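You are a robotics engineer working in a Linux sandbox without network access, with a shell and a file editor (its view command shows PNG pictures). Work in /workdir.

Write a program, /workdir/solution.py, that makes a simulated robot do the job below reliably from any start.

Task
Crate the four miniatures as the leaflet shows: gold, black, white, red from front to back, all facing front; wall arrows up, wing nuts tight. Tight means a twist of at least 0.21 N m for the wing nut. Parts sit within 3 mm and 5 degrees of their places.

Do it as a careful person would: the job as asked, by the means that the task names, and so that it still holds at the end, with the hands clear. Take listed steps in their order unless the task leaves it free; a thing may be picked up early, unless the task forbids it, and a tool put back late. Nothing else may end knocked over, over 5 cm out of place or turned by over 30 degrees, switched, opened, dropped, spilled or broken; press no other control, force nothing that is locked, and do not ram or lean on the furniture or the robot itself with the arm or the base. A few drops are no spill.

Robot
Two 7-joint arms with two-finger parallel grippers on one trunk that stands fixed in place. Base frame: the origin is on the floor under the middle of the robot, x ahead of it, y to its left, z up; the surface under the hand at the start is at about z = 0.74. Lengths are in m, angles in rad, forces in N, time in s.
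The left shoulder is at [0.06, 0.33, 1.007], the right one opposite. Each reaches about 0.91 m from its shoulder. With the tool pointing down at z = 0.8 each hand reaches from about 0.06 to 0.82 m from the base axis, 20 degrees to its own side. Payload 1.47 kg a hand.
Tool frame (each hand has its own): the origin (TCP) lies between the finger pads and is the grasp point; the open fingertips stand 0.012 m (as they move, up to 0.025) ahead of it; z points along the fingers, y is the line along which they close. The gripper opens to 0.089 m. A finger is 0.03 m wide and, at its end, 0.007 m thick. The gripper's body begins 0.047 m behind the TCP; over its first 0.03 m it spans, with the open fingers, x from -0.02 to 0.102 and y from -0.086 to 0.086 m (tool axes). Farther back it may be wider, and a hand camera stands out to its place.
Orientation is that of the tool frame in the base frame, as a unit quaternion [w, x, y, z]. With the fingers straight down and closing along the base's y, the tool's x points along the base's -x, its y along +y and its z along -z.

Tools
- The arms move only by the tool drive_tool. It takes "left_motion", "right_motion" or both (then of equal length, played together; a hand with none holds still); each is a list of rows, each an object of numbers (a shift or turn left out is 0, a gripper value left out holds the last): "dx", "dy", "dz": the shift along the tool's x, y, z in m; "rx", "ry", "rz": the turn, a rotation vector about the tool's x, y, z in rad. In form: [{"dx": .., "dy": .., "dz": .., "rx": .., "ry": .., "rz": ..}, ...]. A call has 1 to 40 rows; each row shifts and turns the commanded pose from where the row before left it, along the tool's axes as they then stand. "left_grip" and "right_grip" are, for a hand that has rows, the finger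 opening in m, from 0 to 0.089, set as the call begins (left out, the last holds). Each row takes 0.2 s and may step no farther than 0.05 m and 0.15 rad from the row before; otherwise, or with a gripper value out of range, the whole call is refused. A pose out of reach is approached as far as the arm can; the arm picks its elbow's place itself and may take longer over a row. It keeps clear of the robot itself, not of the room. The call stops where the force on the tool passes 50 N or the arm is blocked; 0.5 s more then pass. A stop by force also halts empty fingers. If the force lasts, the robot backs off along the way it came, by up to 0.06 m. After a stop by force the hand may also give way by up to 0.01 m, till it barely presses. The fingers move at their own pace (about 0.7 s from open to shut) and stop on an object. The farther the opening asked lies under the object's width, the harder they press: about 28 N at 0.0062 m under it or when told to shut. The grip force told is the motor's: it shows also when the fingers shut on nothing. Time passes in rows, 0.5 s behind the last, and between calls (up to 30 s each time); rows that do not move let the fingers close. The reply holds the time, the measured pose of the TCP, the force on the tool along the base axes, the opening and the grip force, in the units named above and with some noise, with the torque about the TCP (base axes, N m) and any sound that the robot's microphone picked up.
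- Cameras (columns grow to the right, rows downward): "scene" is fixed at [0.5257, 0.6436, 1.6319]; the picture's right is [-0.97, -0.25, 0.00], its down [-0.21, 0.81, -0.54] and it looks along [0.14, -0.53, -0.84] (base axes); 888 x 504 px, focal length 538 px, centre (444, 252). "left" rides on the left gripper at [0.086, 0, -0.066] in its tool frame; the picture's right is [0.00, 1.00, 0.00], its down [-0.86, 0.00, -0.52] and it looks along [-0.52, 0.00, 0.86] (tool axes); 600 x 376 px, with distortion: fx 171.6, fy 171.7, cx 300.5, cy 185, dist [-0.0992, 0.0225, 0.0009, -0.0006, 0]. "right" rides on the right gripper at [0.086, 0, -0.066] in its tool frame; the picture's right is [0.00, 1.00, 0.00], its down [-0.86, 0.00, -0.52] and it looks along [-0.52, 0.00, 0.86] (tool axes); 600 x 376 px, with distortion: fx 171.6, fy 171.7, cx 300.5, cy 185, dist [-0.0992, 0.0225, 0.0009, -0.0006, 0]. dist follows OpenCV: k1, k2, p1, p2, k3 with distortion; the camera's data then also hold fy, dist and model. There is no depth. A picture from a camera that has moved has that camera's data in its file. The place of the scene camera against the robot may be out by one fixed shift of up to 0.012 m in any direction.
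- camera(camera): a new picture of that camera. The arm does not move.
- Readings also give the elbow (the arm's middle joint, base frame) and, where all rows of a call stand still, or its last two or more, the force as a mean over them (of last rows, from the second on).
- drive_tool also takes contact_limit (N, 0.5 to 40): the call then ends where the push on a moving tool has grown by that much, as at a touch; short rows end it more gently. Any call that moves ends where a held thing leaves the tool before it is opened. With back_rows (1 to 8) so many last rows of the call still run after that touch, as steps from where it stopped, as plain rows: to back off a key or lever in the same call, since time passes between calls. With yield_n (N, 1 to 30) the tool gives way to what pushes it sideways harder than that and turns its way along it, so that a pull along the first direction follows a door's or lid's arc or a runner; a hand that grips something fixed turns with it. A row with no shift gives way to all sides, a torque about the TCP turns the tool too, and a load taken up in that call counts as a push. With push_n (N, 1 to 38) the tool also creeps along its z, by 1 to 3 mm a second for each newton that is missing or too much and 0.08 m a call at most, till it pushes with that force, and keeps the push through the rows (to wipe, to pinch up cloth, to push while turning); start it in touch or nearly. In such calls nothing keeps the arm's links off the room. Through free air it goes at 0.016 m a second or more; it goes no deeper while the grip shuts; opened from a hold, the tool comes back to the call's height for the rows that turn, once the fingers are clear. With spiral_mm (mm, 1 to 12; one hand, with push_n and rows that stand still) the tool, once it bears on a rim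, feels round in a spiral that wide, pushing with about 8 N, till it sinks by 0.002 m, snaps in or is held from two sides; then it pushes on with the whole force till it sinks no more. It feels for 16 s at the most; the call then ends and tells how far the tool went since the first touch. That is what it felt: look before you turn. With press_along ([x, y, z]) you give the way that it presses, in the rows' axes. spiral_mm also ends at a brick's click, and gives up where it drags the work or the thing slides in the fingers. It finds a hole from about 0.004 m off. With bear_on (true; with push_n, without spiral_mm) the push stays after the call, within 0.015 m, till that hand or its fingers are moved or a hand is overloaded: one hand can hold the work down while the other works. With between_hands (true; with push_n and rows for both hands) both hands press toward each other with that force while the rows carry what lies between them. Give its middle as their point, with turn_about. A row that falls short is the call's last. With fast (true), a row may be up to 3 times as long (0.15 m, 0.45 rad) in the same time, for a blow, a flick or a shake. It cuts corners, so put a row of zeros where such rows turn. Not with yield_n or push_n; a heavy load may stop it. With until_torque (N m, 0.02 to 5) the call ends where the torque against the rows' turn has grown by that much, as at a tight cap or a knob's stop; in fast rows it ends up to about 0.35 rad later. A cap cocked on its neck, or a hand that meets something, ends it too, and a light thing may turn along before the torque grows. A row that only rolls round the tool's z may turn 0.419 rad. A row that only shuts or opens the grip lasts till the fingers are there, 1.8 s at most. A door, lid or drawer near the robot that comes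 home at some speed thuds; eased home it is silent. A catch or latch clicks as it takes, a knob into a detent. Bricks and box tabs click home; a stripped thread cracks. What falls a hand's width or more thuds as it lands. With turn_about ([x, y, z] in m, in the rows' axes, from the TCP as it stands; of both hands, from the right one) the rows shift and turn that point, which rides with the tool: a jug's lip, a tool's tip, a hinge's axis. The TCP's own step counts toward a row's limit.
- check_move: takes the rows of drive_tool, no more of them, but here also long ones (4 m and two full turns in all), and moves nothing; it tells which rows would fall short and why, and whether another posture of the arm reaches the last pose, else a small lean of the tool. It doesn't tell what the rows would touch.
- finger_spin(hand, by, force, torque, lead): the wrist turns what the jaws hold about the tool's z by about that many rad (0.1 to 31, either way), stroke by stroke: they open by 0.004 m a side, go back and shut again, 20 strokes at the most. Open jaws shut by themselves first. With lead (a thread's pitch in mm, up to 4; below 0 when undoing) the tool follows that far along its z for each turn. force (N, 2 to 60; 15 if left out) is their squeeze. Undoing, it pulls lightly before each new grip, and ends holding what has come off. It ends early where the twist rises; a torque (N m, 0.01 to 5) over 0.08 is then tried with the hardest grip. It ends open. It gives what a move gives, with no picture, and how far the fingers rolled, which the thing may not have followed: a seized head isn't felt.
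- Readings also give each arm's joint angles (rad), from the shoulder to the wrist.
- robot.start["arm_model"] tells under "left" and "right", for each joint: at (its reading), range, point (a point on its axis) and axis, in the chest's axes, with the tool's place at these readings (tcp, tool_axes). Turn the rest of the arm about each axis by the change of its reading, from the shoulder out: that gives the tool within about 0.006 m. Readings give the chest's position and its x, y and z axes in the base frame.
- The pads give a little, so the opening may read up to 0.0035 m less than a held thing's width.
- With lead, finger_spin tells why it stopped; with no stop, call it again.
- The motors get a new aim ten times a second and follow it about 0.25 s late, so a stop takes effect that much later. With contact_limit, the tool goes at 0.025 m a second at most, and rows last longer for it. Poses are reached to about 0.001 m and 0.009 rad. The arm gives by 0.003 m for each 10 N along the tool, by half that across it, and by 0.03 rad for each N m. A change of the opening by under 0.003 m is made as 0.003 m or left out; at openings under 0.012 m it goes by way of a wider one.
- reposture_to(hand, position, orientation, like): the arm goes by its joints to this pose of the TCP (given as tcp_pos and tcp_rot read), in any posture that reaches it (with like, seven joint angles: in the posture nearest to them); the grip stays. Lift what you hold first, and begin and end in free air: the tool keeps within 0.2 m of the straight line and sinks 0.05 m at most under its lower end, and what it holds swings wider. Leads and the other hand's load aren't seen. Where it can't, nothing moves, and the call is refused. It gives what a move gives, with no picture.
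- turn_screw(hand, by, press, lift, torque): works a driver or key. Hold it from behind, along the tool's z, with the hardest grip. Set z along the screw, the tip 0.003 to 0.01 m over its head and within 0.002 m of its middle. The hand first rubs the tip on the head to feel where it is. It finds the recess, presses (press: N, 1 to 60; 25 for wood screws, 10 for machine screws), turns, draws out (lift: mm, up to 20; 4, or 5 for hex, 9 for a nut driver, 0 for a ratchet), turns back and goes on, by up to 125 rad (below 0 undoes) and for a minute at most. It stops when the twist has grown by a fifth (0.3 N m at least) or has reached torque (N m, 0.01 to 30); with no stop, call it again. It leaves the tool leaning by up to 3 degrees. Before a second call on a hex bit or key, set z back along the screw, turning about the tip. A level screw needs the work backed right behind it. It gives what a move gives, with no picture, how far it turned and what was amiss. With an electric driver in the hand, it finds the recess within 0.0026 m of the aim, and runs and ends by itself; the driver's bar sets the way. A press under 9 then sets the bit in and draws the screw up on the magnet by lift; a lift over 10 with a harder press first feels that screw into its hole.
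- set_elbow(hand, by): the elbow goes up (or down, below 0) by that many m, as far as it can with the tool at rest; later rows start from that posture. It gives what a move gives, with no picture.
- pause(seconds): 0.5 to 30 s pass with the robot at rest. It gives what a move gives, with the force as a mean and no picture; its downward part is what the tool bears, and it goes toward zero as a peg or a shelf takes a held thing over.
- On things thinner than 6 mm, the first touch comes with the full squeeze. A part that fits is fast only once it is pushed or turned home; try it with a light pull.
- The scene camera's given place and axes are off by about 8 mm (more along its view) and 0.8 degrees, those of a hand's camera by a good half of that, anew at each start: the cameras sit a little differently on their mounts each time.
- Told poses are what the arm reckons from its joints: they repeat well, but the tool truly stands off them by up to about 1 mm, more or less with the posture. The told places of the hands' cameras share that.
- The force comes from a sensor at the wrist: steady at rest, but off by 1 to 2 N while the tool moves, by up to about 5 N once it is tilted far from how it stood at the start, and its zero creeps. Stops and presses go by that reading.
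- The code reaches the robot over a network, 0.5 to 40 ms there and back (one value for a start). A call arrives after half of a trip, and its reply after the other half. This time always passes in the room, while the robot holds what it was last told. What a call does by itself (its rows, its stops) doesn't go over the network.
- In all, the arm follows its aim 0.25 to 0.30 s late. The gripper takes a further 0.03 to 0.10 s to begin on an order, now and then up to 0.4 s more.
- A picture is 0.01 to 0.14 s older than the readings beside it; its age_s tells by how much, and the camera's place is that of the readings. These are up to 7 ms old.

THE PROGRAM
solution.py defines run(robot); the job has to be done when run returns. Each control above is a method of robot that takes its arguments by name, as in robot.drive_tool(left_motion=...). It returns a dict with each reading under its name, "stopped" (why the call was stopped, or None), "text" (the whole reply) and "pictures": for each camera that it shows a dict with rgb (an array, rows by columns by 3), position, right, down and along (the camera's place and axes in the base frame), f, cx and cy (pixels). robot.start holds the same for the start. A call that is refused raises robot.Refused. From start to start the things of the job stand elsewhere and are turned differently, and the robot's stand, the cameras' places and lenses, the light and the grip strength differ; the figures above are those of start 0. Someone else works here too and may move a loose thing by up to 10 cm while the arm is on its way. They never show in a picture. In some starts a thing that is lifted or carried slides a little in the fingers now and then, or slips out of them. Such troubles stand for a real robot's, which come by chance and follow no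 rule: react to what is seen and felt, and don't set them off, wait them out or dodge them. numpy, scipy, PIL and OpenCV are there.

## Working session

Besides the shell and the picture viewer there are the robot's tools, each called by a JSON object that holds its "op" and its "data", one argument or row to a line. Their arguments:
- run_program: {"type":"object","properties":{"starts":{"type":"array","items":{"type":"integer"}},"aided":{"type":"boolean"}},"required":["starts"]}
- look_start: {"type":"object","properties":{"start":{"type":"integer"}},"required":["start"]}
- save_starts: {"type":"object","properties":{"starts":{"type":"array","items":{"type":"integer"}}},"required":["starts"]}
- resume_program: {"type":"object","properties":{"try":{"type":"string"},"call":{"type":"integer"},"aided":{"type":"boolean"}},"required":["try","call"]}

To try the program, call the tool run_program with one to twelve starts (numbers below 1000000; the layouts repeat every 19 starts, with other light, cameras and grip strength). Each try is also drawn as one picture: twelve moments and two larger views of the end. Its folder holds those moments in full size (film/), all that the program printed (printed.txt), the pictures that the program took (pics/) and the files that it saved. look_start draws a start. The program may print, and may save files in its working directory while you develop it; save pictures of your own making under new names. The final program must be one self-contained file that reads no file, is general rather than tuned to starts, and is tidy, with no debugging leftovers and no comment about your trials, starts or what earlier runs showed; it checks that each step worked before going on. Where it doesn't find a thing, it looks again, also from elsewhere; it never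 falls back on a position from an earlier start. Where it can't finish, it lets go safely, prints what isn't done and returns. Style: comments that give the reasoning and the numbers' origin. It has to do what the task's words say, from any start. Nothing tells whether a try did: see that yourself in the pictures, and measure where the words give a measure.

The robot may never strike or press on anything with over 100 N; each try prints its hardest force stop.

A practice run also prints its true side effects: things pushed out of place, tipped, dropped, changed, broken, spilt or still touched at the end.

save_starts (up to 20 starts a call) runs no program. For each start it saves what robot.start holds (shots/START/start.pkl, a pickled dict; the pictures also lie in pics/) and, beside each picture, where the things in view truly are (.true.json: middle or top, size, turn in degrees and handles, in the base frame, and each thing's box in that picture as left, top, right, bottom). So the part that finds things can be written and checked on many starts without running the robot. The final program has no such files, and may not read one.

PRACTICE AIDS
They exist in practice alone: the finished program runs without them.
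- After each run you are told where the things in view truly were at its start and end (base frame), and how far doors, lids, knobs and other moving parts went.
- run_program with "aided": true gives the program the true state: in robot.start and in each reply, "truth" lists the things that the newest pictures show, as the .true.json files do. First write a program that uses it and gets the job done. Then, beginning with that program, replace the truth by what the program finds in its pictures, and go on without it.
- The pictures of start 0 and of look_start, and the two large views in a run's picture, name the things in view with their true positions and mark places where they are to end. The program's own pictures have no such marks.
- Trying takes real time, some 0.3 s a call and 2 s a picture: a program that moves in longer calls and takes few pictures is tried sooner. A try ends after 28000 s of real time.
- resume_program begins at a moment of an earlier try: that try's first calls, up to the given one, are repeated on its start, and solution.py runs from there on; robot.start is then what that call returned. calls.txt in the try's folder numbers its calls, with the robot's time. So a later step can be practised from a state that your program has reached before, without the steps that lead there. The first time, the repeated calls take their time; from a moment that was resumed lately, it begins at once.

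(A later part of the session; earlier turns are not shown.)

```bash
cd /workdir && cat src/70_job.py
```

```text
# ------------------------------------------------------------------ the cell: moving about and looking

class Lost(Exception):
    """A part is gone for good, so the job can't be finished."""


def missing(part):
    """The trouble of a part that isn't where it was thought to be.  Unless it is packed, it has to be sought."""
    part.lost = part.seat is None
    return Trouble(f"the {part.kind} is not where it should be")


LOOSE_PARTS = {"lid": 1, "blue comb": 2, "black comb": 2, "batten": 2, "nut": 4}
# How far fits may move a camera's mount, and the board or the crate; both stand level.
MOUNT_SLACK = (0.005, 0.005, 0.005, 0.01, 0.01, 0.01)
LEVEL = (0.004, 0.004, 0.003, 0.002, 0.002, 0.02)
# How far they may move the crate between two looks, and the camera of an arm that looks on,
# which truly stands up to 1 mm off its readings.
NUDGED = (0.003, 0.003, 0.001, 0.002, 0.002, 0.02)
ASKEW = (0.001, 0.001, 0.001, 0.004, 0.004, 0.004)
# Tries at the crate, as (guess, slack, reaches): where it was, a little turned, and as after a knock.
NEAR_TRIES = [(np.eye(4), NUDGED, (5, 3, 2))] + [(turn(z=yaw * DEG), NUDGED, (14, 9, 5, 3, 2)) for yaw in (0, 3, -3, 6, -6)]
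FAR_TRIES = [(flat(x * MM, y * MM, 0, yaw * DEG), np.multiply(NUDGED, (3, 3, 1, 1, 1, 5)), (24, 18, 14, 9, 5, 3, 2))
             for x, y in [(0, 0)] + list(20 * np.array(CORNERS)) for yaw in (10, -10, 0, 20, -20)]
NUT_SCORE = 0.2         # nuts score 0.25 to 0.7, marks on the bench under 0.2


def note(*a): pass


class Cell:
    """The arms, and what they have found on the bench."""

    def __init__(self, robot):
        self.robot = robot
        self.arms = self.left, self.right = [Arm(robot, hand) for hand in ("left", "right")]
        self.room = Room(self.arms)
        self.things = self.room.things
        self.board = self.crate = self.edges = None

    def parts(self, kind, placed=False):
        return [t for t in self.things if t.kind == kind and (t.seat is not None) == placed]

    def arrange(self, things=(), poses=()):
        """Gives things these poses; what is packed goes along with the crate."""
        for thing, pose in zip(things, poses):
            thing.pose = pose
        for part in self.things:
            if part.seat is not None:
                part.pose = self.crate.pose @ part.seat

    def swing(self, arm, angles):
        """Takes an arm to a posture past the other one as it stands.  False if it didn't get there."""
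        carried = [(gripper_shape(arm.opening), np.eye(4))] + ([(arm.held.shape, arm.held.pose)] if arm.held else [])
        theirs = arm.other.hull(arm.other.angles)
        # A route that was planned from a few mm away may have become a little narrower.
        route = next(filter(None, (self.room.route(arm, arm.angles, angles, carried, theirs, share=s) for s in (1, 0.7))), None)
        if not route:
            return False
        arrived = all(map(arm.swing, route))
        arm.parked = arrived and angles is arm.park
        return arrived

    def go(self, arm, angles):
        """Takes an arm to a posture, with the other one parked."""
        arm.retreat()
        if angles is not arm.park and not arm.other.parked:
            self.go(arm.other, arm.other.park)
        for _ in range(3):
            if self.swing(arm, angles):
                return
            note('go failed', arm.hand, arm.angles, angles, arm.reply['stopped'])
            arm.parked = False
            arm.move(shift(z=0.04) @ arm.pose, contact_limit=10)
        raise Trouble(f"the {arm.hand} arm found no way")

    def look_at(self, arm, point, distance, yaw):
        """A list with one picture of a point, or with none if the arm can't look there."""
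        angles = self.room.camera_posture(arm, np.array(point), distance, yaw * DEG)
        if angles is None:
            return []
        self.go(arm, angles)
        return [arm.look()]

    def scan(self, arm, spots, distance):
        """Pictures of (x, y, yaw) spots on the board."""
        return [view for x, y, yaw in spots
                for view in self.look_at(arm, apply(self.board.pose, (x, y, 0)), distance, yaw)]

    def place_board(self, views):
        pose = find_board(views, 0.74 + BOARD_THICK * MM)
        if pose is not None:
            self.board = Thing("board", pose)
            for arm in self.arms:
                arm.mount.colour = mat_colour([v for v in views if v.hand == arm.hand], self.board)
            self.edges = bench_edges(views, self.board)
            self.room.furnish(self.board, *self.edges)
        return pose is not None

    def others(self, part):
        return [t for t in self.things if t is not part and t.hand is None]

    def chart(self, views, cell, around=None, but=None):
        """A chart of the bench, or of 0.25 m of it round a point; what is known on it, and where something can lie."""
        xs, ys = (self.edges[0] - 0.05, 0.27), (self.edges[1], 0.47)
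        if around is not None:
            xs, ys = (np.clip(np.add(at, (-0.25, 0.25)), *limits)
                      for at, limits in zip(apply(inverse(self.board.pose), around), (xs, ys)))
        known = [t for t in self.others(but) if t is not self.board]
        chart = Chart(self.board.pose, xs, ys, cell, views, known)
        return chart, known, (chart.xs[:, None] > self.edges[0] + 0.005) & (chart.xs[:, None] < 0.2) & (chart.ys > self.edges[1] + 0.02)

    def find(self, kind, views, count, around=None, but=None):
        """Up to that many parts of a kind that lie on the board or the bench and are not known yet."""
        chart, known, allowed = self.chart(views, 2 * MM if kind == "nut" else 3 * MM, around, but)
        if kind == "nut":
            return [nut for score, nut in search_nuts(chart, self.board, known, allowed, count)[:count] if score > NUT_SCORE]
        return search(kind, chart, self.board, known + [self.board], allowed, count)

    def survey(self):
        """Finds the board, calibrates the cameras on it and on the crate, and finds all parts.
        Returns the pictures."""
        views = [arm.view(self.robot.start["pictures"][arm.hand]) for arm in self.arms]
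        if not self.place_board(views):
            for arm in self.arms:
                arm.swing(arm.park)
                views.append(arm.look())
            if not self.place_board(views):
                raise Trouble("the board is not in sight")
        # Until the parts are known, all over the board counts as taken up to the studs' height.
        self.things.append(Thing("fixture", self.board.pose, Shape([box((-200, 200), (-500, 430), (0, 140), drawn=False)])))
        views += self.scan(self.right, [(0, -0.25, 0)], 0.42) + self.scan(self.left, [(0, 0.25, 0)], 0.42)
        self.place_board(views)
        racked = [Thing(kind, pose) for kind in ("miniature", "wall") for pose in rack_places(kind, self.board)]
        self.things[:] = [self.board] + racked
        self.crate = self.spot_crate(views)
        self.things.append(self.crate)
        views += self.scan(self.left, [(0.05, 0.27, 0), (-0.05, 0.27, 0), (-0.15, 0.27, 0)], 0.32)
        middle = apply(self.crate.pose, (0, 0, 0.06))
        for arm, yaws in ((self.left, (70, 0, -100)), (self.right, (100, 0, -70))):
            views += [view for yaw in yaws for view in self.look_at(arm, middle - (0.04, 0, 0), 0.26, yaw)]
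        self.calibrate(views[2:])
        views += self.scan(self.right, [(-0.09, -0.16, 0), (0.08, -0.2, 20), (0.06, -0.4, 20), (-0.09, -0.4, 0)], 0.28)
        self.sort_racks(racked, views[2:])
        self.find_loose(views[2:], LOOSE_PARTS)
        return views[2:]

    def spot_crate(self, views):
        """The crate's floor is a wooden square like the lid, but lies nearer the board's middle."""
        chart, _, allowed = self.chart(views, 4 * MM)
        wood, shown = chart.draw(lambda view: [likeness(view, "wood", "bench")], FLOOR * MM)
        (score, place), = chart.rectangles(wood, 1 - wood, shown, (0.176, 0.176), np.arange(-20, 21, 4) * DEG,
                                           (np.abs(chart.xs[:, None]) < 0.1) & (np.abs(chart.ys) < 0.12), 1)
        note('crate', score, as_six(inverse(self.board.pose) @ place) * 1000)
        if score < 0.15:
            raise Trouble("the crate is not in sight")
        return Thing("crate", place)

    def calibrate(self, views):
        """The mounts are up to 20 mm off.  Crate and board bring them close; only then are the fingers,
        which lie so near that they shift by many pixels, found where the model has them."""
        free = {self.crate: LEVEL, self.board: LEVEL, **{arm.mount: MOUNT_SLACK for arm in self.arms}}
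        known, before, tries = [self.crate, self.board], [thing.pose for thing in free], []
        # Colour places the crate only within 20 mm.  A true fit finds over 0.65 of its edges, a false one under 0.5.
        for x, y in ((0, 0), (15, 0), (-15, 0), (0, 15), (0, -15), (30, 0), (-30, 0)):
            self.arrange(free, [before[0] @ shift(x * MM, y * MM)] + before[1:])
            for targets, reaches in ((known, (14, 9, 5, 3)), (known + [v.gripper for v in views], (8, 5, 3, 2))):
                support = fit(views, targets, free, self.things, reaches)
            note('calibrated', x, y, np.round([s[0] for s in support[:4]], 2))
            tries.append((min(support[0][0], support[1][0]), [thing.pose for thing in free]))
            if tries[-1][0] > 0.62:
                break
        support, poses = max(tries, key=lambda t: t[0])
        if support < 0.5:
            raise Trouble("the cameras could not be calibrated")
        self.arrange(free, poses)
        self.edges = bench_edges(views, self.board)
        self.room.furnish(self.board, *self.edges)

    def sort_racks(self, racked, views):
        """Measures what stands in the racks, and tells the miniatures' colours and which way each part faces."""
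        places = [pose for kind in ("miniature", "wall") for pose in rack_places(kind, self.board)]
        for part, part.pose in zip(racked, places):
            support = fit(nearest_views(views, part.middle, 4), [part], {part: slack_at_rest(part)}, self.things)[0][0]
            note(part.kind, round(support, 2))
        if not name_frames(self.parts("miniature"), views, self.things):
            raise Trouble("the miniatures are not in sight")
        for part in racked:
            views = self.inspect(part, views, 0.05)
            part.stray = not rests_plainly(part, self.board)

    def inspect(self, plate, views, enough):
        """Tells which way round a plate is.  While the pictures show too little, it looks at each face
        in turn.  Returns all pictures."""
        for side in (1, -1, None):
            if orient(plate, views, self.others(plate)) > enough or side is None:
                return views
            normal = plate.pose[:3, 1] * (1, 1, 0) * np.sign(plate.pose[0, 1])
            views = views + self.look_at(self.nearer_arm(plate.middle), plate.middle + 0.13 * side * normal - (0.03, 0, 0), 0.2, 0)

    def find_loose(self, views, counts):
        """Finds the parts that lie about; for any that are missing, it looks again from elsewhere."""
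        for spots in ([], [(-0.14, -0.05, 40), (-0.14, -0.3, -40), (0.1, -0.3, 50), (0, -0.48, -30)], [(-0.14, 0.15, 0), (0, 0.3, 40)]):
            for x, y, yaw in spots:
                views = views + self.scan(self.right if y < 0 else self.left, [(x, y, yaw)], 0.25)
            missing = {kind: count - sum(t.kind == kind for t in self.things) for kind, count in counts.items()}
            for kind, count in missing.items():
                found = self.find(kind, views, count) if count else []
                self.things += found
                missing[kind] -= len(found)
            note('missing', missing)
            if not any(missing.values()):
                return

    def refine(self, views, rise):
        """Fits all parts and both mounts together, on a board that has been felt to lie this much higher."""
        for thing in self.things:
            thing.pose = shift(z=rise) @ thing.pose
        for arm in self.arms:
            arm.mount.pose = shift(z=-rise) @ arm.mount.pose
        self.board.pose = flat(*self.board.pose[:3, 3], yaw_of(self.board.pose))
        bed(self.crate, self.board)
        parts = [t for t in self.things if t.kind in GRIPS and t.kind != "nut"]
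        free = {t: slack_at_rest(t, overhangs(t, self.board)) for t in parts}
        free.update({t: np.multiply(LEVEL, (1, 1, 0, 0, 0, 1)) for t in (self.crate, self.board)})
        free.update({arm.mount: MOUNT_SLACK for arm in self.arms})
        fit(views, parts + [self.crate, self.board], free, self.things, (4, 3, 2, 2))
        for thing in parts:
            bed(thing, self.board)
        self.room.furnish(self.board, *self.edges)
        note('refined', [as_six(inverse(TOLD_MOUNT) @ a.mount.pose) * 1000 for a in self.arms])

    def free_spots(self, part, room, zones=()):
        """Upright poses on the mat, this far clear of all else and outside the zones; first those that both arms reach easily."""
        racks = Thing("racks", self.board.pose, Shape([box((-140, 140), (140, 400), (0, 20), drawn=False)]))
        others = [t for t in self.things if t not in (part, self.board) and t.hand is None] + [racks]
        spots = [self.board.pose @ flat(x * MM, y * MM, 0, yaw * DEG)
                 for x in range(-140, 141, 20) for y in range(-400, 141, 10) for yaw in (0, 90)[:1 + (part.kind != "nut")]]
        # A nut needs room for a slanting hand; long parts are laid close by the crate, to leave that room.
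        beside = 0.22 if part.kind == "nut" else 0.1
        spots.sort(key=lambda spot: np.hypot((spot[0, 3] - 0.44) / 2, spot[1, 3] - self.crate.pose[1, 3] + beside))
        given = []
        for spot in spots:
            skin = apply(spot, part.shape.skin)
            if ((np.abs(apply(inverse(self.board.pose), skin)[:, :2]) / MM < MAT).all()
                    and all(np.abs(spot - earlier).max() > 0.025 for earlier in given)
                    and all(t.distance(skin) > room for t in others) and all(zone.distance(skin) > 0 for zone in zones)):
                given.append(spot)
                yield spot

    def nearer_arm(self, point):
        return self.left if point[1] > 0.05 else self.right

    def ground(self, point):
        """What a nut at this point lies on: the board, or in its stead the top of the packed lid.
        Returns that, and the things that stand out over it."""
        for lid in self.parts("lid", True):
            top = lid.pose @ shift(z=LID_THICK * MM)
            if point[2] > top[2, 3]:
                over = [(t, [s for s in t.shape.solids if apply(t.pose, s.corners)[:, 2].max() > top[2, 3] + 3 * MM])
                        for t in self.things if t.seat is not None or t is self.crate]
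                return Thing("board", top), [Thing(t.kind, t.pose, Shape(solids)) for t, solids in over if solids]
        return self.board, self.others(self.board)

    def look_closer(self, nut):
        """From 0.15 m a pixel is 1 mm, which a nut needs."""
        arm, (ground, things) = self.nearer_arm(nut.middle), self.ground(nut.middle)
        views = [view for yaw in (0, 70, -70) for view in self.look_at(arm, nut.middle, 0.15, yaw)]
        score, found = settle_nut(shift(*nut.middle), views, ground, [t for t in things if t is not nut]) if views else (1, nut)
        note('   closer %.2f' % score, nut.middle * 1000, '->', found.middle * 1000, 'x', found.pose[:3, 0], 'z', found.pose[:3, 2], [v.n for v in views])
        if score < NUT_SCORE / 2:       # in doubt, the fingers will tell
            raise missing(nut)
        nut.pose, nut.vague = found.pose, False
        bed(nut, ground)

    def shell(self):
        """The crate, and the parts on top that hide most of it from above once it is shut."""
        return [self.crate] + self.parts("lid", True) + self.parts("batten", True)

    def follow_crate(self, views, but=None):
        """Measures the crate anew.  A true fit finds 0.65 to 0.85 of its edges, a false one under 0.6."""
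        bed(self.crate, self.board)
        free = {self.crate: NUDGED, **{v.mount: ASKEW for v in views if v.watched}}
        before = [thing.pose for thing in free]
        best, poses = 0.5, before
        for number, (guess, free[self.crate], reaches) in enumerate(NEAR_TRIES + FAR_TRIES):
            far = number >= len(NEAR_TRIES)
            if best > (0.55 if far else 0.65):
                break
            self.arrange(free, [before[0] @ guess] + before[1:])
            supports, counts = np.transpose(fit(views, [t for t in self.shell() if t is not but], free, self.things, reaches))
            if counts.sum() <= 100:
                break
            if np.average(supports, weights=counts) > max(best + 0.01, 0.62 * far):
                best, poses = np.average(supports, weights=counts), [thing.pose for thing in free]
        self.arrange(free, poses)
        note('   crate', '%.2f %d' % (best, counts.sum()), number, as_six(inverse(before[0]) @ self.crate.pose) * 1000, 'views', [v.n for v in views])

    def spot_nut(self, nut, views, place):
        """The pose of a nut near a place, or None: on the board or the bench, on the lid, or slipped over a stud."""
        chart, known, allowed = self.chart(views, 2 * MM, place, nut)
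        found = search_nuts(chart, self.board, known, allowed, 1)
        lid, things = self.ground(self.crate.middle + (0, 0, 0.1))
        if lid is not self.board:
            chart = Chart(lid.pose, (-0.09, 0.09), (-0.09, 0.09), 2 * MM, views, things)
            found += search_nuts(chart, lid, things, (np.abs(chart.grid[..., :2]) < 0.083).all(-1), 1)
            for (x, y), yaw in itertools.product(CORNERS, range(0, 180, 20)):
                guess = Thing("nut", self.crate.pose @ seat_at(STUD * x, STUD * y, NUT_SEAT + LET_GO["nut"], yaw))
                if np.linalg.norm((guess.middle - place)[:2]) < 0.01:
                    (support, count), = fit(views, [guess], {guess: (0.0005, 0.0005, 0.002, 0.02, 0.02, 0.2)}, known, (3, 2, 2))
                    found.append((support * (support > 0.55 and count > 100), guess))
        score, found = max(found, key=lambda f: f[0], default=(0, None))
        note('   nut %.2f' % score)
        return found.pose if score > NUT_SCORE else None

    def spot(self, part, views, place, fell):
        """The pose of a larger part near a place, or None.  Most drop straight down, or back into a rack."""
        guesses = [fell, part.pose] + [seat for seat in (self.crate.pose @ s.seat for s in LEAFLET if s.kind == part.kind)
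                                       if np.linalg.norm((seat - fell)[:2, 3]) < 0.015]
        if part.kind in LOOSE_PARTS:
            guesses += [found.pose for found in self.find(part.kind, views, 1, place, part)]
        else:
            guesses += [rack @ shift(x) for rack in rack_places(part.kind, self.board) for x in (-0.012, 0, 0.012)
                        if np.linalg.norm((rack - fell)[:2, 3]) < 0.05]
        return locate(part.kind, views, self.others(part), place, guesses)

    def seek(self, part):
        """Finds a part that has fallen or been moved: round its last place, or else anywhere on the bench."""
        fell = part.pose
        part.pose = shift(z=self.board.pose[2, 3] - part.extent[0][2]) @ fell
        places = apply(self.board.pose, [(x, y, 0) for x, y in ((-0.08, -0.35), (0.05, -0.15), (-0.15, 0), (0.05, 0.15), (0, 0.35))])
        for place in [part.middle] + sorted(places, key=lambda place: np.linalg.norm(place - part.middle)):
            # Five pictures from all sides; over the crate they are taken from higher up.
            over_crate = np.abs(place - self.crate.middle)[:2].max() < 0.14
            point = np.r_[place[:2], self.board.pose[2, 3] + (0.12 if over_crate else 0.0 if part.kind == "nut" else 0.05)]
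            views = [view for x, y, yaw in ((-0.03, 0, 0), (0.05, 0.12, -20), (-0.14, 0.1, -20), (-0.14, -0.1, 20), (0.05, -0.12, 20))
                     for view in self.look_at(self.nearer_arm(place), point + (x, y, 0), 0.25, yaw)]
            if len(views) > 1:
                self.follow_crate(views)
                pose = self.spot_nut(part, views, place) if part.kind == "nut" else self.spot(part, views, place, fell)
                note('SOUGHT', part.kind, place * 1000, None if pose is None else (pose[:3, 3] * 1000, pose[2, :3]), [v.n for v in views])
                if pose is not None:
                    break
        else:
            raise Lost(f"a {part.kind} can't be found")
        part.pose, part.lost, part.vague = pose, False, part.kind == "nut"
        if part.kind not in LOOSE_PARTS:
            part.pose = min(likenesses(part.kind, pose), key=lambda like: gap(fell, like)[1])
            # Lying, it shows only one face; standing, it has to show its sun or its arrows.
            self.inspect(part, views, 0.1 if abs(pose[2, 1]) < 0.5 else -1)
        if part.kind == "nut":
            part.stray = part.extent[0][2] > self.ground(part.middle)[0].pose[2, 3] + 0.01
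            part.vague = not part.stray
        else:
            part.stray = not rests_plainly(part, self.board)
            if not part.stray and part.kind in LOOSE_PARTS:
                bed(part, self.board)
        note('   stray', part.stray)
```

```bash
cd /workdir && cat src/80_handle.py
```

```text
# ------------------------------------------------------------------ handling parts

# How far a fit may move a part in its seat, and one in the fingers (in the tool's axes).
SEATED = (0.002, 0.002, 0.002, 0.02, 0.02, 0.02)
GRIPPED = np.array((0.003, 0.0002, 0.003, 0.003, 0.04, 0.003))
# Aims (mm) for a part that catches on the rim of its seat; the errors of sight stay under 1.5 mm.
FEELS = [(0, 0), (0, 0)] + [(r * np.cos(a), r * np.sin(a)) for r in (0.8, 1.5) for a in np.arange(6) * 2.4 + r]


def gripping(arm, part):
    """Whether the shut jaws stand as wide as the part."""
    hold = part.move.hold
    return max(hold.width - hold.give, EMPTY) < arm.opening < hold.width + 0.002


def between_pads(pose, hold):
    """A part's pose on the tool as the pads allow it: centred and in line with them, but slid and swung at will."""
    return nudge(as_six(pose @ hold.pose) * (1, 0, 1, 0, 1, 0)) @ inverse(hold.pose)


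class Handler(Cell):
    """Takes parts up and sets them down."""

    def watch(self, worker, way, point):
        """Brings the idle arm to look on from the side: a hand's own camera sees a flat part
        only edge on, and can't tell how it has swung or slid between the pads."""
        lowest = worker.linkage.solve(way.poses[0], way.angles)
        theirs = np.vstack([worker.hull(angles) for angles in (worker.angles, lowest) if angles is not None])
        for angles in itertools.islice(self.room.watch_postures(worker.other, point, theirs), 4):
            if self.swing(worker.other, angles):
                break
        note('   watch', not worker.other.parked, worker.other.pose[:3, 3] - point)

    def observe(self, arm):
        """The working hand's picture, and the other's if it is looking on."""
        views = [arm.look()]
        if not arm.other.parked:
            views.append(arm.other.look())
            views[1].watched, views[1].mount = views[0], copy.copy(views[1].mount)
        return views

    def measure(self, part, views):
        """Measures the crate, and against it a part that is held or packed.  False if the part isn't seen there."""
        self.follow_crate(views, part)
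        before, slack, guesses = part.pose, np.array(SEATED), [part.pose]
        if part.hand:
            # It may have slid down by some mm, and swung.  A nut is too small to be measured better than it was gripped.
            slack = (GRIPPED.reshape(2, 3) @ np.abs(before[:3, :3])).ravel()
            slack *= (0.2, 1, 1, 1, 0.3, 1) if part.kind == "nut" else 1
            guesses = [turn(y=swung * DEG) @ between_pads(shift(*-slid * MM * views[0].tool[2, :3]) @ before, part.move.hold)
                       for slid, swung in ((0, 0), (4, 0), (8, 0), (4, 6), (4, -6), (12, 0))[:2 if part.kind == "nut" else 6]]
        best, pose = 0.0, before
        for part.pose in guesses:
            reaches = (8, 5, 3, 2) if part.hand and part.kind != "nut" else (4, 2)
            (support, count), = fit(views, [part], {part: slack}, self.things, reaches)
            if support > best + 0.03:
                best, pose = support, part.pose
            if best > 0.65:
                break
        seen = best > 0.45 and count > 30
        part.pose = pose if seen else before
        if seen:
            free = {self.crate: np.multiply(NUDGED, 0.5), part: slack / 2, **{v.mount: ASKEW for v in views if v.watched}}
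            fit(views, [t for t in self.shell() if t is not part] + [part], free, self.things, (2, 2))
        part.seat = None if part.hand else inverse(self.crate.pose) @ part.pose
        note('   ', part.kind, '%.2f %d' % (best, count), as_six(part.pose @ part.move.hold.pose if part.hand else part.seat) * 1000)
        self.arrange()
        return seen

    def check_hold(self, arm):
        if not gripping(arm, arm.held):
            raise Trouble(f"the {arm.held.kind} has twisted in the fingers")

    def creep(self, arm, *goals):
        """Moves where nothing should be touched, slowly enough to stop softly if something is."""
        if not arm.move(*goals, step=5 * MM, contact_limit=8):
            raise Trouble(f"the {arm.hand} hand was stopped on its way down")

    def descend(self, arm, way, height):
        """Comes down a way until this high over its end."""
        self.go(arm, way.angles)
        arm.exit = way.poses
        self.creep(arm, *[pose for pose in way.poses[::-1] if pose[2, 3] > way.poses[0][2, 3] + height - MM])

    def touch_mat(self):
        """Sight leaves the board's height open by 3 mm, too much for a nut.  One touch with shut fingers,
        on a spot where a nut could stand, settles it.  Returns how much higher it lies than was seen."""
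        arm, probe = self.right, Thing("nut", np.eye(4))
        way = next(filter(None, (self.room.way_to(arm, probe, spot, holds("nut")[0]) for spot in self.free_spots(probe, 0.012))), None)
        if way is None:
            raise Trouble("no spot on the mat is free")
        arm.grip(0)
        self.descend(arm, way, 0)
        rest = arm.read("contact_force")[2]
        for _ in range(18):
            arm.move(shift(z=-MM) @ arm.aim)
            if arm.read("contact_force")[2] > rest + 2:
                rise = arm.pose[2, 3] - tip_reach(0) - self.board.pose[2, 3]
                note('TOUCH rise %.2f z %.2f' % (rise * 1000, (rise + self.board.pose[2, 3]) * 1000), arm.read("contact_force")[2] - rest, arm.opening)
                arm.retreat()
                return rise
        raise Trouble("the mat is not where it was seen")

    def confirm(self, part, view):
        """Measures a part anew where it lies.  False if it isn't there: true fits find 0.42 to 0.9 of its edges, false ones under 0.3."""
        if part.seat is not None:
            self.measure(part, [view])
            return True
        if part.stray:      # it has just been measured from five sides
            return True
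        before, small, tries = part.pose, part.kind == "nut", []
        for part.pose in rockings(before) if small else [before]:
            tries += [(*fit([view], [part], {part: slack_at_rest(part)}, self.things, (4, 3, 2) if small else (8, 5, 3, 2))[0], part.pose)]
        support, count, part.pose = max(tries, key=lambda t: t[0])
        note('   confirm', '%.2f %d' % (support, count), as_six(inverse(before) @ part.pose) * 1000, 'views', view.n)
        seen = support > 0.35 and count >= 20
        part.pose = part.pose if seen else before
        if small:
            bed(part, self.ground(part.middle)[0])
        return seen or count < 20

    def reach_round(self, arm, part, move):
        """Brings the open fingers round a part, from 40 mm away.  False if something stops them."""
        back, stages = move.source.back, move.hold.stages
        tool = part.pose @ (stages[0][0] if stages else move.hold.pose)
        # A part that leans would drop when the upper finger pushes it, so the lower one meets it first.
        tool = tool @ shift(y=MM * np.sign(tool[2, 1]) * (abs(tool[2, 1]) > 0.15 and not stages))
        # A lying nut's wings may touch the ground, so the fingers feel for that and stay just over it.
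        feel = 2.5 * MM * (part.kind == "nut" and abs(part.pose[2, 2]) < 0.7)
        if arm.move(shift(*0.04 * back) @ tool, shift(*6 * MM * back) @ tool, step=5 * MM, contact_limit=6):
            if feel:        # pushed aside by the first finger, it would swivel out of the grip
                tool = arm.centre(shift(z=6 * MM) @ tool) @ tool
            if not arm.move(shift(z=-feel) @ tool, step=MM, contact_limit=4) and feel:
                note('   ground', (arm.pose[:3, 3] - tool[:3, 3]) * 1000, arm.read('contact_force'))
                arm.move(shift(z=MM) @ arm.aim)
        note('   down', as_six(inverse(tool) @ arm.pose) * 1000, arm.read('contact_force'), arm.reply['stopped'], 'q3 %.2f' % arm.angles[2])
        if (arm.pose - tool)[:3, 3] @ back > 3 * MM:
            return False
        for pose, opening in stages[1:]:
            arrived = arm.move(part.pose @ pose, step=3 * MM, contact_limit=12)
            note('   scoop', arrived, arm.read('contact_force'), arm.opening)
            if not arrived:
                return False
            if move.hold.width < opening < arm.opening - 5 * MM:
                arm.grip(opening)
        return True

    def come_over(self, arm, part, way):
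        """Comes down to 60 mm over a part, for a last look in case someone has moved it."""
        arm.retreat()
        arm.grip(way.opening)
        self.descend(arm, way, 0.06)
        if not self.confirm(part, arm.look()):
            raise missing(part)

    def grasp(self, part, move):
        """Shuts the fingers on a part."""
        arm, way, part.move = move.arm, move.source, move
        self.come_over(arm, part, way)
        if self.reach_round(arm, part, move):
            arm.grip(0)
            note('   shut %.1f' % (arm.opening * 1000), arm.read('contact_force'), arm.read('gripper_force'))
            if gripping(arm, part):
                return
            arm.grip(way.opening)
        self.room.failures.append(way.poses[0])
        arm.move(shift(*0.03 * way.back) @ arm.aim, step=5 * MM)
        raise missing(part)

    def pick(self, part, move):
        """Takes a part up into free air."""
        arm, lift = move.arm, move.lift
        self.grasp(part, move)
        # Whatever leans on it will have moved.
        for other in self.others(part):
            other.lost |= other.stray and self.room.clearance([(other.shape, other.pose)], self.others(part) + self.room.fixtures) < 0.01
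        part.refuge = (move.goal, move.target) if part.stray else (part.pose, move.source)
        upright = part.pose[2, 2] > 0.7
        part.pose = inverse(move.hold.pose) if move.hold.stages else between_pads(inverse(arm.pose) @ part.pose, move.hold)
        arm.held, arm.exit, part.hand, part.seat, part.stray = part, lift.poses, arm.hand, None, False
        if "comb" in part.kind and upright:
            part.shape = comb_shape(part.kind, round(arm.opening / MM + 0.5))
        arm.move(shift(*0.025 * lift.back) @ arm.aim, step=6 * MM)
        note('   lifted', arm.read('contact_force'), arm.opening)
        arm.retreat()
        self.check_hold(arm)

    def stand_up(self, nut):
        """Measures a loose nut, and tips it onto its base if it is lying and there is room for that."""
        if nut.vague:
            self.look_closer(nut)
        sweep = nut_roll(nut.pose) and self.room.sweep(nut, nut.pose)
        if sweep:
            arm = sweep.arm
            self.come_over(arm, nut, sweep.way)
            first, *others = [nut.pose @ pose for pose in sweep.poses]
            self.creep(arm, shift(z=0.01) @ first)
            extra = arm.centre(shift(z=6 * MM) @ first)
            arm.move(*[extra @ tool for tool in [first] + others], step=2 * MM, contact_limit=4)
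            note('TIP', nut_roll(nut.pose), arm.hand, nut.middle * 1000, arm.read('contact_force'), arm.reply['stopped'])
            arm.move(shift(z=0.02) @ arm.aim, step=5 * MM)
            nut.pose = nut.pose @ sweep.upright
            self.look_closer(nut)
        return bool(sweep)

    def release(self, arm, opening):
        arm.let_go()
        arm.grip(opening)
        note('   open', arm.read('contact_force'))
        if abs(arm.aim[2, 1]) > 0.5:        # a tipped part lies on the lower finger, which is drawn out from under it
            arm.move(arm.aim @ shift(z=-0.03), step=4 * MM)
        arm.move(shift(z=0.02) @ arm.aim, step=5 * MM)

    def lower(self, arm, tool, entry, beyond=4 * MM):
        """Lowers the tool by feel to a pose and a little beyond.  Returns how far above the pose it ended.
        A stop takes effect 0.25 s late, so the rows are short wherever a touch is likely."""
        rest = arm.read("contact_force")
        legs = [(entry - 4 * MM, MM), (3 * MM, 4 * MM)] if entry > 0.01 else []
        legs, eased = legs + [(-beyond, MM)], 0
        while legs and eased < 6:
            height, step = legs[0]
            if arm.move(shift(z=height) @ tool, step=step, contact_limit=4):
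                legs.pop(0)
                continue
            aside = (arm.read("contact_force") - rest) * (1, 1, 0)
            note('   stop', (arm.pose[:3, 3] - tool[:3, 3]) * 1000, arm.read('contact_force') - rest)
            if np.linalg.norm(aside) < 1.5:
                break
            # It binds in its guides: give way to that, at the arm's 0.15 mm for each newton and a little more.
            tool, eased = shift(*0.25 * MM * aside) @ tool, eased + 1
        note('   lowered', (arm.pose[:3, 3] - tool[:3, 3]) * 1000, arm.read('contact_force') - rest, 'q3 %.2f' % arm.angles[2])
        return arm.pose[2, 3] - tool[2, 3]

    def set_down(self, arm, goal, way):
        """Sets the held part down by feel: a plate in a rack, any other on the mat."""
        part = arm.held
        if part.kind in RACK_DEPTH:
            entry = RACK_DEPTH[part.kind] * MM
            if not self.insert(arm, way, lambda: goal, entry, entry - 5 * MM):
                self.lower(arm, goal @ inverse(part.pose), entry)
        else:
            self.descend(arm, way, 0.04)
            tool = goal @ inverse(part.pose)
            if arm.move(shift(z=6 * MM) @ tool, step=4 * MM, contact_limit=4):
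                self.lower(arm, tool, 0)
        self.release(arm, way.opening)
        # A plate may have toppled, and a part that was let go on its edge has rolled.
        part.vague, part.lost = part.kind == "nut", part.kind in RACK_DEPTH or np.abs(goal[2, :3]).max() < 0.99
        arm.retreat()

    def allowance(self, kind, seat):
        """The seat, moved as the parts under it have settled within their play."""
        if kind == "miniature":
            (y0, x0), (y1, x1) = sorted(tuple(t.seat[1::-1, 3]) for t in self.parts("black comb", True))
            return shift((x0 + x1) / 2) @ seat @ turn(z=-(x1 - x0) / (y1 - y0))
        if kind == "blue comb":
            tops = [apply(t.seat, [(-seat[1, 3], 0, FRAME_HEIGHT * MM)])[0, 0] for t in self.parts("miniature", True)]
            return shift(np.mean(tops)) @ seat
        return seat

    def insert(self, arm, way, place, entry, enough):
        """Brings the held part down between its guides, which begin at the height entry.  place() gives its goal,
        which moves as the crate is measured.  True once it has come within enough of that."""
        part = arm.held
        self.go(arm, way.angles)
        self.check_hold(arm)
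        self.watch(arm, way, place()[:3, 3] + (0, 0, entry))
        self.measure(part, self.observe(arm))
        arm.exit = way.poses
        for feel in FEELS[:3 if part.kind == "nut" else None]:
            def aim():
                return shift(*np.array(feel) * MM) @ place() @ inverse(part.pose)

            above = [pose for pose in way.poses[::-1] if arm.aim[2, 3] > pose[2, 3] > aim()[2, 3] + entry + 0.03]
            self.creep(arm, *above, shift(z=entry + 10 * MM) @ aim())
            self.check_hold(arm)
            self.measure(part, self.observe(arm))
            tool = arm.centre(shift(z=entry + 3 * MM) @ aim()) @ aim()
            # A wall is let go in its grooves, with nothing under it to feel for.
            height = self.lower(arm, tool, entry, 0 if entry > 0.1 else 4 * MM)
            if part.kind == "nut" and height > enough:
                # The robot's own search is quicker, and by now the crate is too heavy to be dragged along by it.
                before = arm.pose
                arm.drive([arm.aim] * 2, push_n=4, spiral_mm=4)
                height = arm.pose[2, 3] - tool[2, 3]
                note('   spiralled', (arm.pose - before)[:3, 3] * 1000, height * 1000, arm.read('contact_force'))
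            self.check_hold(arm)
            if height < enough:
                note('   feel', feel)
                return True
            arm.move(shift(z=tool[2, 3] + entry + 8 * MM - arm.aim[2, 3]) @ arm.aim, step=8 * MM)
        return False

    def leave(self, part, move):
        """Lets go of a part in its seat and measures how it sits.  False if it isn't seen there."""
        self.release(move.arm, move.target.opening)
        move.arm.retreat()
        part.seat = inverse(self.crate.pose) @ shift(z=-LET_GO[part.kind] * MM) @ part.pose
        self.arrange()
        return self.measure(part, self.observe(move.arm))

    def drag(self, part, goal):
        """Slides the crate over the mat to a pose, held by one of its own parts."""
        move = self.room.best_move(part, part.pose, [goal @ part.seat])
        if not move:
            raise Trouble("the crate can't be slid")
        arm = move.arm
        self.grasp(part, move)
        start, slide = arm.pose, goal @ inverse(self.crate.pose)
        # Pushed at the lid's height it would tip, so once shut it is carried just clear of the mat.
        # It weighs 12 N, for which the arm gives by 4 mm.
        arm.move(shift(z=9 * MM * (part.kind == "lid")) @ arm.aim, step=2 * MM)
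        note('   raised', (arm.pose - start)[:3, 3] * 1000, arm.read('contact_force'), arm.read('moment'))
        arm.move(flat(*slide[:2, 3], 0, yaw_of(slide)) @ arm.aim, step=4 * MM, contact_limit=25)
        note('   dragged', as_six(slide) * 1000, (arm.pose[:3, 3] - start[:3, 3]) * 1000, arm.read('contact_force'), arm.read('moment'), arm.opening, arm.reply['stopped'])
        arm.move(shift(z=start[2, 3] - arm.aim[2, 3] - MM) @ arm.aim, step=MM)
        note('   set', (arm.pose - start)[:3, 3] * 1000, arm.read('contact_force'), arm.read('moment'))
        self.arrange([self.crate], [arm.pose @ inverse(start) @ self.crate.pose])
        arm.grip(move.target.opening)
        arm.exit = move.target.poses
        arm.retreat()
        self.follow_crate([arm.look()])


# ------------------------------------------------------------------ screwing a nut down

# Open by 19 mm, the fingers make a fork that clears the nut's body by 3 mm a side and meets the wings
# after 0.55 rad.  The fingertips go in at 4 mm over the batten, and back over the wings at 29 mm.
FORK, PLAY, FORK_LOW, FORK_HIGH = 0.019, 0.55, 4.0, 29.0
# A stroke runs this far to each side of the middle of the wrist's range, which leaves 1.1 rad for tightening.
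STROKE = (np.pi + PLAY) / 2
# Torques in N m: a nut runs at 0.03; the task asks 0.21, and the reading is good to about 0.03.
SNUG, TIGHT = 0.1, 0.3


class Fastener(Handler):
    def spanner(self, arm, nut, height, roll):
        """The upright tool over a nut's stud; at roll 0 the wrist is in the middle of its range."""
        stud = apply(self.crate.pose, nut.seat[:3, 3])
        x, y, _ = stud - arm.linkage.shoulder
        return pointing_down(stud + (0, 0, height * MM + tip_reach(FORK)), np.arctan2(y, x) - roll)

    def roll_of(self, arm, nut, pose):
        return wrap(yaw_of(self.spanner(arm, nut, 0, 0)) - yaw_of(pose))

    def start_thread(self, arm, nut, seat):
        """A third of a turn under a light push (1 mm of the arm's give is 3 N) makes the thread take."""
        # The nut has found the stud better than the camera could, once the arm has given way to any push from the side.
        if np.linalg.norm(arm.read("contact_force")[:2]) > 3:
            arm.move(shift(*0.15 * MM * arm.read("contact_force")[:2]) @ arm.aim)
        found = apply(arm.pose, nut.pose[:3, 3]) - apply(self.crate.pose, seat[:3, 3])
        self.arrange([self.crate], [shift(*found[:2]) @ self.crate.pose])
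        nut.seat = shift(*seat[:3, 3])
        self.go(arm.other, arm.other.park)
        arm.move(shift(z=-MM) @ arm.aim)
        arm.roll(min(2.1, 2.8 - self.roll_of(arm, nut, arm.aim)), 0.2, until_torque=2 * SNUG)
        note('   started', arm.pose[:3, 3] * 1000, arm.read('contact_force'), arm.read('moment'), arm.opening, arm.reply['stopped'])
        self.release(arm, FORK)
        self.mark_wings(nut, arm.aim)

    def mark_wings(self, nut, pose):
        nut.seat = flat(*nut.seat[:3, 3], yaw_of(inverse(self.crate.pose) @ pose))
        self.arrange()

    def engage(self, arm, nut):
        """Winds the wrist back over the wings and lowers the fork round them.  Returns the roll."""
        for error in (0, 0.5, -0.5, 1.0, -1.0, 1.5):
            roll = (self.roll_of(arm, nut, nut.pose) + error + 2.4) % np.pi - 2.4
            now = self.roll_of(arm, nut, arm.aim)
            arm.move(self.spanner(arm, nut, FORK_HIGH, now))
            arm.roll(roll - now)
            if abs(arm.angles[2]) > 0.5:
                # The elbow has drifted.  The swing that sets it upright dips by about 12 mm on its way.
                high = self.spanner(arm, nut, FORK_HIGH + 30, roll)
                angles = arm.linkage.solve(high)
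                note('   elbow', arm.angles, angles)
                if angles is not None and arm.move(high):
                    arm.swing(angles)
                arm.move(self.spanner(arm, nut, FORK_HIGH, roll))
            if arm.move(self.spanner(arm, nut, FORK_LOW, roll), step=5 * MM, contact_limit=4):
                return roll
            note('   fork blocked', arm.pose[:3, 3] * 1000 - nut.pose[:3, 3] * 1000, arm.read('contact_force'), error)
        arm.retreat()
        raise Trouble("the fingers don't go round the nut")

    def screw_down(self, nut):
        """Half a turn a stroke till the nut is snug, which takes six turns; then it is tightened."""
        arm = nut.move.arm
        if np.linalg.norm(arm.pose[:3, 3] - nut.middle) > 0.04:
            arm.grip(FORK)
            self.descend(arm, nut.move.target, 0.06)
            self.follow_crate([arm.look()])
        while nut.turns < 10:
            roll = self.engage(arm, nut)
            idle = arm.read("moment")[2]
            ran = arm.roll(STROKE - roll, until_torque=SNUG)
            end = self.roll_of(arm, nut, arm.aim)
            nut.turns += max(end - PLAY - roll, 0.1) / (2 * np.pi)
            self.mark_wings(nut, arm.aim @ turn(z=-PLAY))
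            note('   stroke %.2f' % nut.turns, 'roll %.2f %.2f' % (roll, end), arm.pose[:3, 3] * 1000, arm.read('contact_force'), arm.read('moment'), arm.opening, 'q3 %.2f' % arm.angles[2], ran)
            if not ran and self.tighten(arm, nut, idle):
                note('   TIGHT after %.2f turns' % nut.turns)
                nut.tight = True
                arm.retreat()
                return
        raise Trouble("the nut doesn't take on its thread")

    def tighten(self, arm, nut, idle):
        """Open jaws would be prised apart, so they shut on the nut's body, and the wings come to bear on the pads.
        The torque is read at rest after each small step; it rises by 5 N m a rad at the most."""
        arm.roll(-0.3)
        arm.grip(0)
        torque, steps = 0.0, 0
        while torque < TIGHT and self.roll_of(arm, nut, arm.aim) < 2.85 and steps < 30:
            arm.roll(np.clip((TIGHT + 0.04 - torque) / 5, 0.015, 0.06))
            torque, steps = arm.read("moment")[2] - idle, steps + 1
        note('   torque %.2f' % torque, 'idle', idle, 'steps', steps, 'roll %.3f' % self.roll_of(arm, nut, arm.pose), arm.read('contact_force'), arm.opening)
        # Across the shut pads the wings stand 0.3 rad behind.
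        self.mark_wings(nut, arm.aim @ turn(z=-0.3))
        arm.roll(-0.1)
        arm.grip(FORK)
        arm.roll(-0.2)
        return torque >= TIGHT
```

```bash
cd /workdir && grep -n -v "  try " runs/037_start106/log.txt | sed -n '/step11/,$p' | cut -c1-200 | head -30; grep -n "lid" runs/037_start106/log.txt | head -10 | cut -c1-200
```

```text
284: 999.0 cpu 80.4 SAVE step11
285: 999.0 cpu 80.4 MOVE lid None right cost 0.0 lean 0 open 0.034 0.034 5 5 from [ 629.37 -316.2   761.38]
286:1011.2 cpu 80.6    confirm 0.75 351 [ 0.16  0.36  1.66  6.68 -0.66  0.72] views 111
287:1016.6 cpu 80.6    down [ 0.12 -0.03  0.3  -0.46  0.54  4.23] [0.5 0.6 1.5] None q3 0.01
288:1017.7 cpu 80.6    shut 20.0 [-0.6  0.6  2.6] 27.5
289:1019.7 cpu 80.6    lifted [ 0.3  0.2 -0.2] 0.02
290:1021.2 cpu 80.6 TROUBLE the lid has left the fingers stopped in row 6 (right hand): the held thing left the tool; the commanded pose is now the measured one [0.0188, 0.0]
291:1029.8 cpu 81.0    crate 0.66 1390 1 [-1.15  0.55 -0.2   0.81  0.12  1.29] views [112, 113, 114, 115, 116]
304:1029.8 cpu 87.9    located 0.83 (array([ 627.68, -314.55,  740.46]), array([ 0., -0., -1.]))
305:1029.8 cpu 87.9 SOUGHT lid [ 629.22 -315.62  765.01] (array([ 627.69, -314.52,  754.46]), array([ 0., -0., -1.])) [112, 113, 114, 115, 116]
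306:1029.8 cpu 87.9    stray True
307:1029.8 cpu 87.9    PLACED lid off 435.3 mm 180.0 deg [ 627.68 -314.55  740.46]
308:1029.8 cpu 87.9    PLACED lid off 435.3 mm 179.8 deg [ 627.68 -314.55  740.46]
309:1029.8 cpu 87.9 Traceback (most recent call last):
310:  File "solution.py", line 2715, in run
311:    packer.pack()
312:    ~~~~~~~~~~~^^
313:  File "solution.py", line 2678, in pack
314:    self.fill(self.crate.pose)
315:    ~~~~~~~~~^^^^^^^^^^^^^^^^^
316:  File "solution.py", line 2686, in fill
317:    self.reach_step(number + 1)
318:    ~~~~~~~~~~~~~~~^^^^^^^^^^^^
319:  File "solution.py", line 2671, in reach_step
320:    self.persist(self.advance, [step for step in steps if step.kind == steps[0].kind])
321:    ~~~~~~~~~~~~^^^^^^^^^^^^^^^^^^^^^^^^^^^^^^^^^^^^^^^^^^^^^^^^^^^^^^^^^^^^^^^^^^^^^^
322:  File "solution.py", line 2659, in persist
323:    return action(*arguments)
324:  File "solution.py", line 2629, in advance
325:    if any(map(self.rescue, strays)) or any(map(self.clear_round, strays)):
19:  55.0 cpu 28.3 missing {'lid': 0, 'blue comb': 0, 'black comb': 0, 'batten': 0, 'nut': 0}
285: 999.0 cpu 80.4 MOVE lid None right cost 0.0 lean 0 open 0.034 0.034 5 5 from [ 629.37 -316.2   761.38]
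290:1021.2 cpu 80.6 TROUBLE the lid has left the fingers stopped in row 6 (right hand): the held thing left the tool; the commanded pose is now the measured one [0.0188, 0.0]
305:1029.8 cpu 87.9 SOUGHT lid [ 629.22 -315.62  765.01] (array([ 627.69, -314.52,  754.46]), array([ 0., -0., -1.])) [112, 113, 114, 115, 116]
307:1029.8 cpu 87.9    PLACED lid off 435.3 mm 180.0 deg [ 627.68 -314.55  740.46]
308:1029.8 cpu 87.9    PLACED lid off 435.3 mm 179.8 deg [ 627.68 -314.55  740.46]
333:KeyError: 'lid'
```

```bash
cd /workdir && cat src/55_locate.py
```

```text
# ------------------------------------------------------------------ finding a part that has fallen

class Sketch:
    """The straight edges in a picture that no known thing accounts for."""

    def __init__(self, view, things):
        self.view, self.eye = view, view.camera[:3, 3]
        red, green, blue = np.log(cv2.resize(view.rgb, None, fx=2, fy=2) + 20).transpose(2, 0, 1)
        layers = (100 * (green - 3), 128 + 200 * (red - green), 128 + 200 * (blue - green))
        found = [cv2.createLineSegmentDetector(scale=0.5).detect(np.uint8(a.clip(0, 255)))[0] for a in layers]
        ends = np.vstack([f.reshape(-1, 2, 2) for f in found if f is not None] + [np.zeros((0, 2, 2))]) / 2 - 0.25
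        known = self.drawing([view.project(apply(view.to_camera(t), t.shape.points[k, None] + [[-2 * MM], [2 * MM]] * t.shape.along[k, None]))
                              for t in things for k in [view.edge_points(t, things)]], 1)
        known[view.covered([])] = -1
        ends = ends[np.linalg.norm(ends[:, 1] - ends[:, 0], axis=1) > 7]
        samples = np.linspace(ends[:, 0], ends[:, 1], 8, axis=1)
        ends = ends[self.shows(known, samples, (ends[:, 1] - ends[:, 0])[:, None]).mean(1) < 0.6]
        self.marks = self.drawing([ends], 3)
        ends = ends[np.argsort(-np.linalg.norm(ends[:, 1] - ends[:, 0], axis=1))[:400]]
        flat_ends = cv2.undistortPoints(((ends - view.centre) / view.focal).reshape(-1, 1, 2), np.eye(3), view.lens)
        self.rays = np.c_[flat_ends[:, 0], np.ones(2 * len(ends))].reshape(-1, 2, 3) @ view.camera[:3, :3].T

    @staticmethod
    def sector(directions):
        return np.int32(np.arctan2(directions[..., 1], directions[..., 0]) % np.pi * 16 / np.pi) % 16

    def drawing(self, groups, width):
        """A picture of lines in which each bit of a pixel stands for one of 16 directions."""
        ends, marks = np.vstack(groups), np.zeros(self.view.rgb.shape[:2], np.int32)
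        sectors = self.sector(ends[:, 1] - ends[:, 0])
        for sector in range(16):
            layer = np.zeros(marks.shape, np.uint8)
            cv2.polylines(layer, np.int32(ends[(sectors - sector + 1) % 16 < 3] * 16), False, 1, width + 1, shift=4)
            marks |= np.int32(layer) << sector
        return marks

    def shows(self, marks, pixels, directions):
        columns, rows = np.moveaxis(np.int32(pixels + 0.5).clip(0, np.array(marks.shape[::-1]) - 1), -1, 0)
        return (marks[rows, columns] >> self.sector(directions) & 1) * self.view.inside(pixels, 0)

    def supports(self, starts, ends):
        """For edges in the base frame, the share of their length that lies on a line of the sketch."""
        pixels = self.view.pixels(np.linspace(starts, ends, 7, axis=-2))
        return self.shows(self.marks, (pixels[..., 1:, :] + pixels[..., :-1, :]) / 2, np.diff(pixels, axis=-2)).mean(-1)


def stray_edges(sketches, low, high, count=150):
    """Edges in space, within a box, that several sketches show.  Each line of one picture is cut with the planes
    that the lines of another span with its eye; of these cuts, the one that all pictures agree on best is kept."""
    edges, scores = [], []
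    for sketch in sketches:
        planes = [(unit(np.cross(s.rays[:, 0], s.rays[:, 1])), s.eye) for s in sketches if s is not sketch]
        normals, away = np.vstack([n for n, _ in planes]), np.concatenate([n @ (eye - sketch.eye) for n, eye in planes])
        for rays in sketch.rays:
            cuts = sketch.eye + (away[:, None] / (normals @ rays.T + 1e-12))[..., None] * rays
            lengths = np.linalg.norm(cuts[:, 1] - cuts[:, 0], axis=1)
            # Planes that meet at under 9 degrees leave the depth open.
            good = (((cuts > low) & (cuts < high)).all((1, 2)) & (lengths > 0.02) & (lengths < 0.19)
                    & (np.abs(normals @ unit(np.cross(*rays))) < np.cos(9 * DEG)))
            if good.any():
                support = sum(s.supports(cuts[good, 0], cuts[good, 1]) for s in sketches)
                edges.append(cuts[good][support.argmax()])
                scores.append((support.max() - 1.8) * lengths[good][support.argmax()] ** 0.5)
    found = []
    for k in np.argsort(scores)[::-1]:
        if scores[k] > 0 and all(min(np.abs(edges[k] - e).max(), np.abs(edges[k] - e[::-1]).max()) > 4 * MM for e in found):
            found.append(edges[k])
    return found[:count]


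def bulk(kind):
    """The middle and size of the block that makes up most of a part."""
    low, high = (SHAPES[kind].low[0], SHAPES[kind].high[0]) if kind == "lid" else SHAPES[kind].bounds
    return (low + high) / 2, high - low


def blocks_along(edge, size):
    """Poses of a block's middle such that one of its long edges starts at an end of this edge."""
    poses, rolls = [], np.arange(0, 360, 5)[:, None] * DEG
    for (start, end), axis, side in itertools.product((edge, edge[::-1]), range(3), SIDES):
        if size[axis] > max(0.08, np.linalg.norm(end - start) - 0.01):
            along = unit(end - start)
            level = unit(np.cross(along, (0.01, 0.01, 1)))
            across = np.cos(rolls) * level + np.sin(rolls) * np.cross(along, level)
            axes = np.roll(np.stack([along + 0 * across, across, np.cross(along, across)], -1), axis, -1)
            pose = np.tile(np.eye(4), (len(rolls), 1, 1))
            pose[:, :3, :3], pose[:, :3, 3] = axes, start + axes @ (size / 2 * np.roll((1, 1, side), axis))
            poses.append(pose)
    return poses


def block_scores(poses, size, sketches):
    """The length of each block's visible edges that the sketches show."""
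    scores = np.zeros(len(poses))
    for sketch in sketches:
        eye = np.einsum("nk,nkj->nj", sketch.eye - poses[:, :3, 3], poses[:, :3, :3])
        for axis, signs in itertools.product(range(3), CORNERS):
            if size[axis] > 0.02:
                middle = np.roll((0, *signs), axis) * size / 2
                shown = (eye * np.sign(middle) > size / 2).any(1)
                ends = [poses[shown, :3, :3] @ (middle + side * size * np.eye(3)[axis] / 2) + poses[shown, :3, 3] for side in SIDES]
                scores[shown] += size[axis] * sketch.supports(*ends) ** 2
    return scores


def likenesses(kind, pose):
    """The poses in which a part fills nearly the same block as it does in this one."""
    middle, size = bulk(kind)
    turns = [t for t in Rotation.create_group("O") if np.abs(np.abs(t.apply(size)) - size).max() < 7 * MM]
    return [pose @ shift(*middle) @ turn(*t.as_rotvec()) @ shift(*-middle) for t in turns]


def orient(plate, views, things):
    """Gives a miniature or a wall that one of its likenesses which the pictures bear out best.
    Returns how well they do; in doubt it stays as it was, but right way up."""
    before, scores = plate.pose, []
    poses = likenesses(plate.kind, before)
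    for plate.pose in poses:
        evidence = (frame_evidence if plate.kind == "miniature" else wall_evidence)(plate, views, things)
        scores.append(evidence + 0.02 * plate.pose[2, 2] - 0.002 * gap(before, plate.pose)[1])
    plate.pose = poses[np.argmax(scores)]
    note('   orient', plate.kind, plate.colour, np.round(scores, 2), 'turned' * int(gap(before, plate.pose)[1] > 1))
    return max(scores)


TUMBLED = (0.005, 0.005, 0.005, 0.06, 0.06, 0.06)


def locate(kind, views, things, near, guesses=()):
    """The pose of a part that lies in any way within 0.25 m of a point, or None.  Each stray edge is taken for
    one of its own, the part is turned about that edge, and the best matches are fitted along with the guesses."""
    sketches, (middle, size) = [Sketch(view, things) for view in views], bulk(kind)
    ground = min(t.extent[0][2] for t in things) - 4 * MM
    edges = stray_edges(sketches, np.r_[near[:2] - 0.25, ground], np.r_[near[:2] + 0.25, ground + 0.33])
    poses = np.vstack([p for edge in edges for p in blocks_along(edge, size)] + [np.zeros((0, 4, 4))])
    poses = poses[poses[:, 2, 3] - np.abs(poses[:, 2, :3]) @ size / 2 > ground]
    scores, bare = block_scores(poses, size, sketches), [~view.covered([t for t in things if t.kind != "board"]) for view in views]

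    def judge(pose, reaches):
        part = Thing(kind, pose)
        (support, count), = fit(views, [part], {part: TUMBLED}, things, reaches)
        sunk = max(0, -min(t.distance(apply(part.pose, part.shape.skin)) for t in things) - 3 * MM)
        # Gaps between other things can have the right outline, but show the mat; a painted hill covers under 0.4.
        shown = np.concatenate([likeness(view, "mat")[view.outline(part) & free] for view, free in zip(views, bare)])
        return support * count / (count + 100) - 20 * sunk - max(shown.sum() / (len(shown) + 50) - 0.4, 0), part

    tries = [judge(pose, (8, 5, 3, 2)) for pose in guesses]
    for _ in range(min(len(poses), 12)):
        best = poses[scores.argmax()]
        tries.append(judge(best @ shift(*-middle), (6, 3, 2)))
        note('     try %.2f %.2f' % (scores.max(), tries[-1][0]), tries[-1][1].middle * 1000, tries[-1][1].pose[2, :3])
        alike = np.abs(np.abs(best[:3, :3].T @ poses[:, :3, :3]) @ size - size).max(1) < 0.02
        scores[alike & (np.linalg.norm(poses[:, :3, 3] - best[:3, 3], axis=1) < 0.012)] = 0
    tries = [judge(pose, (4, 3, 2)) for _, part in sorted(tries, key=lambda t: -t[0])[:2] for pose in likenesses(kind, part.pose)]
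    score, part = max(tries, key=lambda t: t[0], default=(0, None))
    note('   located %.2f' % score, part and (part.middle * 1000, part.pose[2, :3]))
    return part.pose if score > 0.45 else None
```

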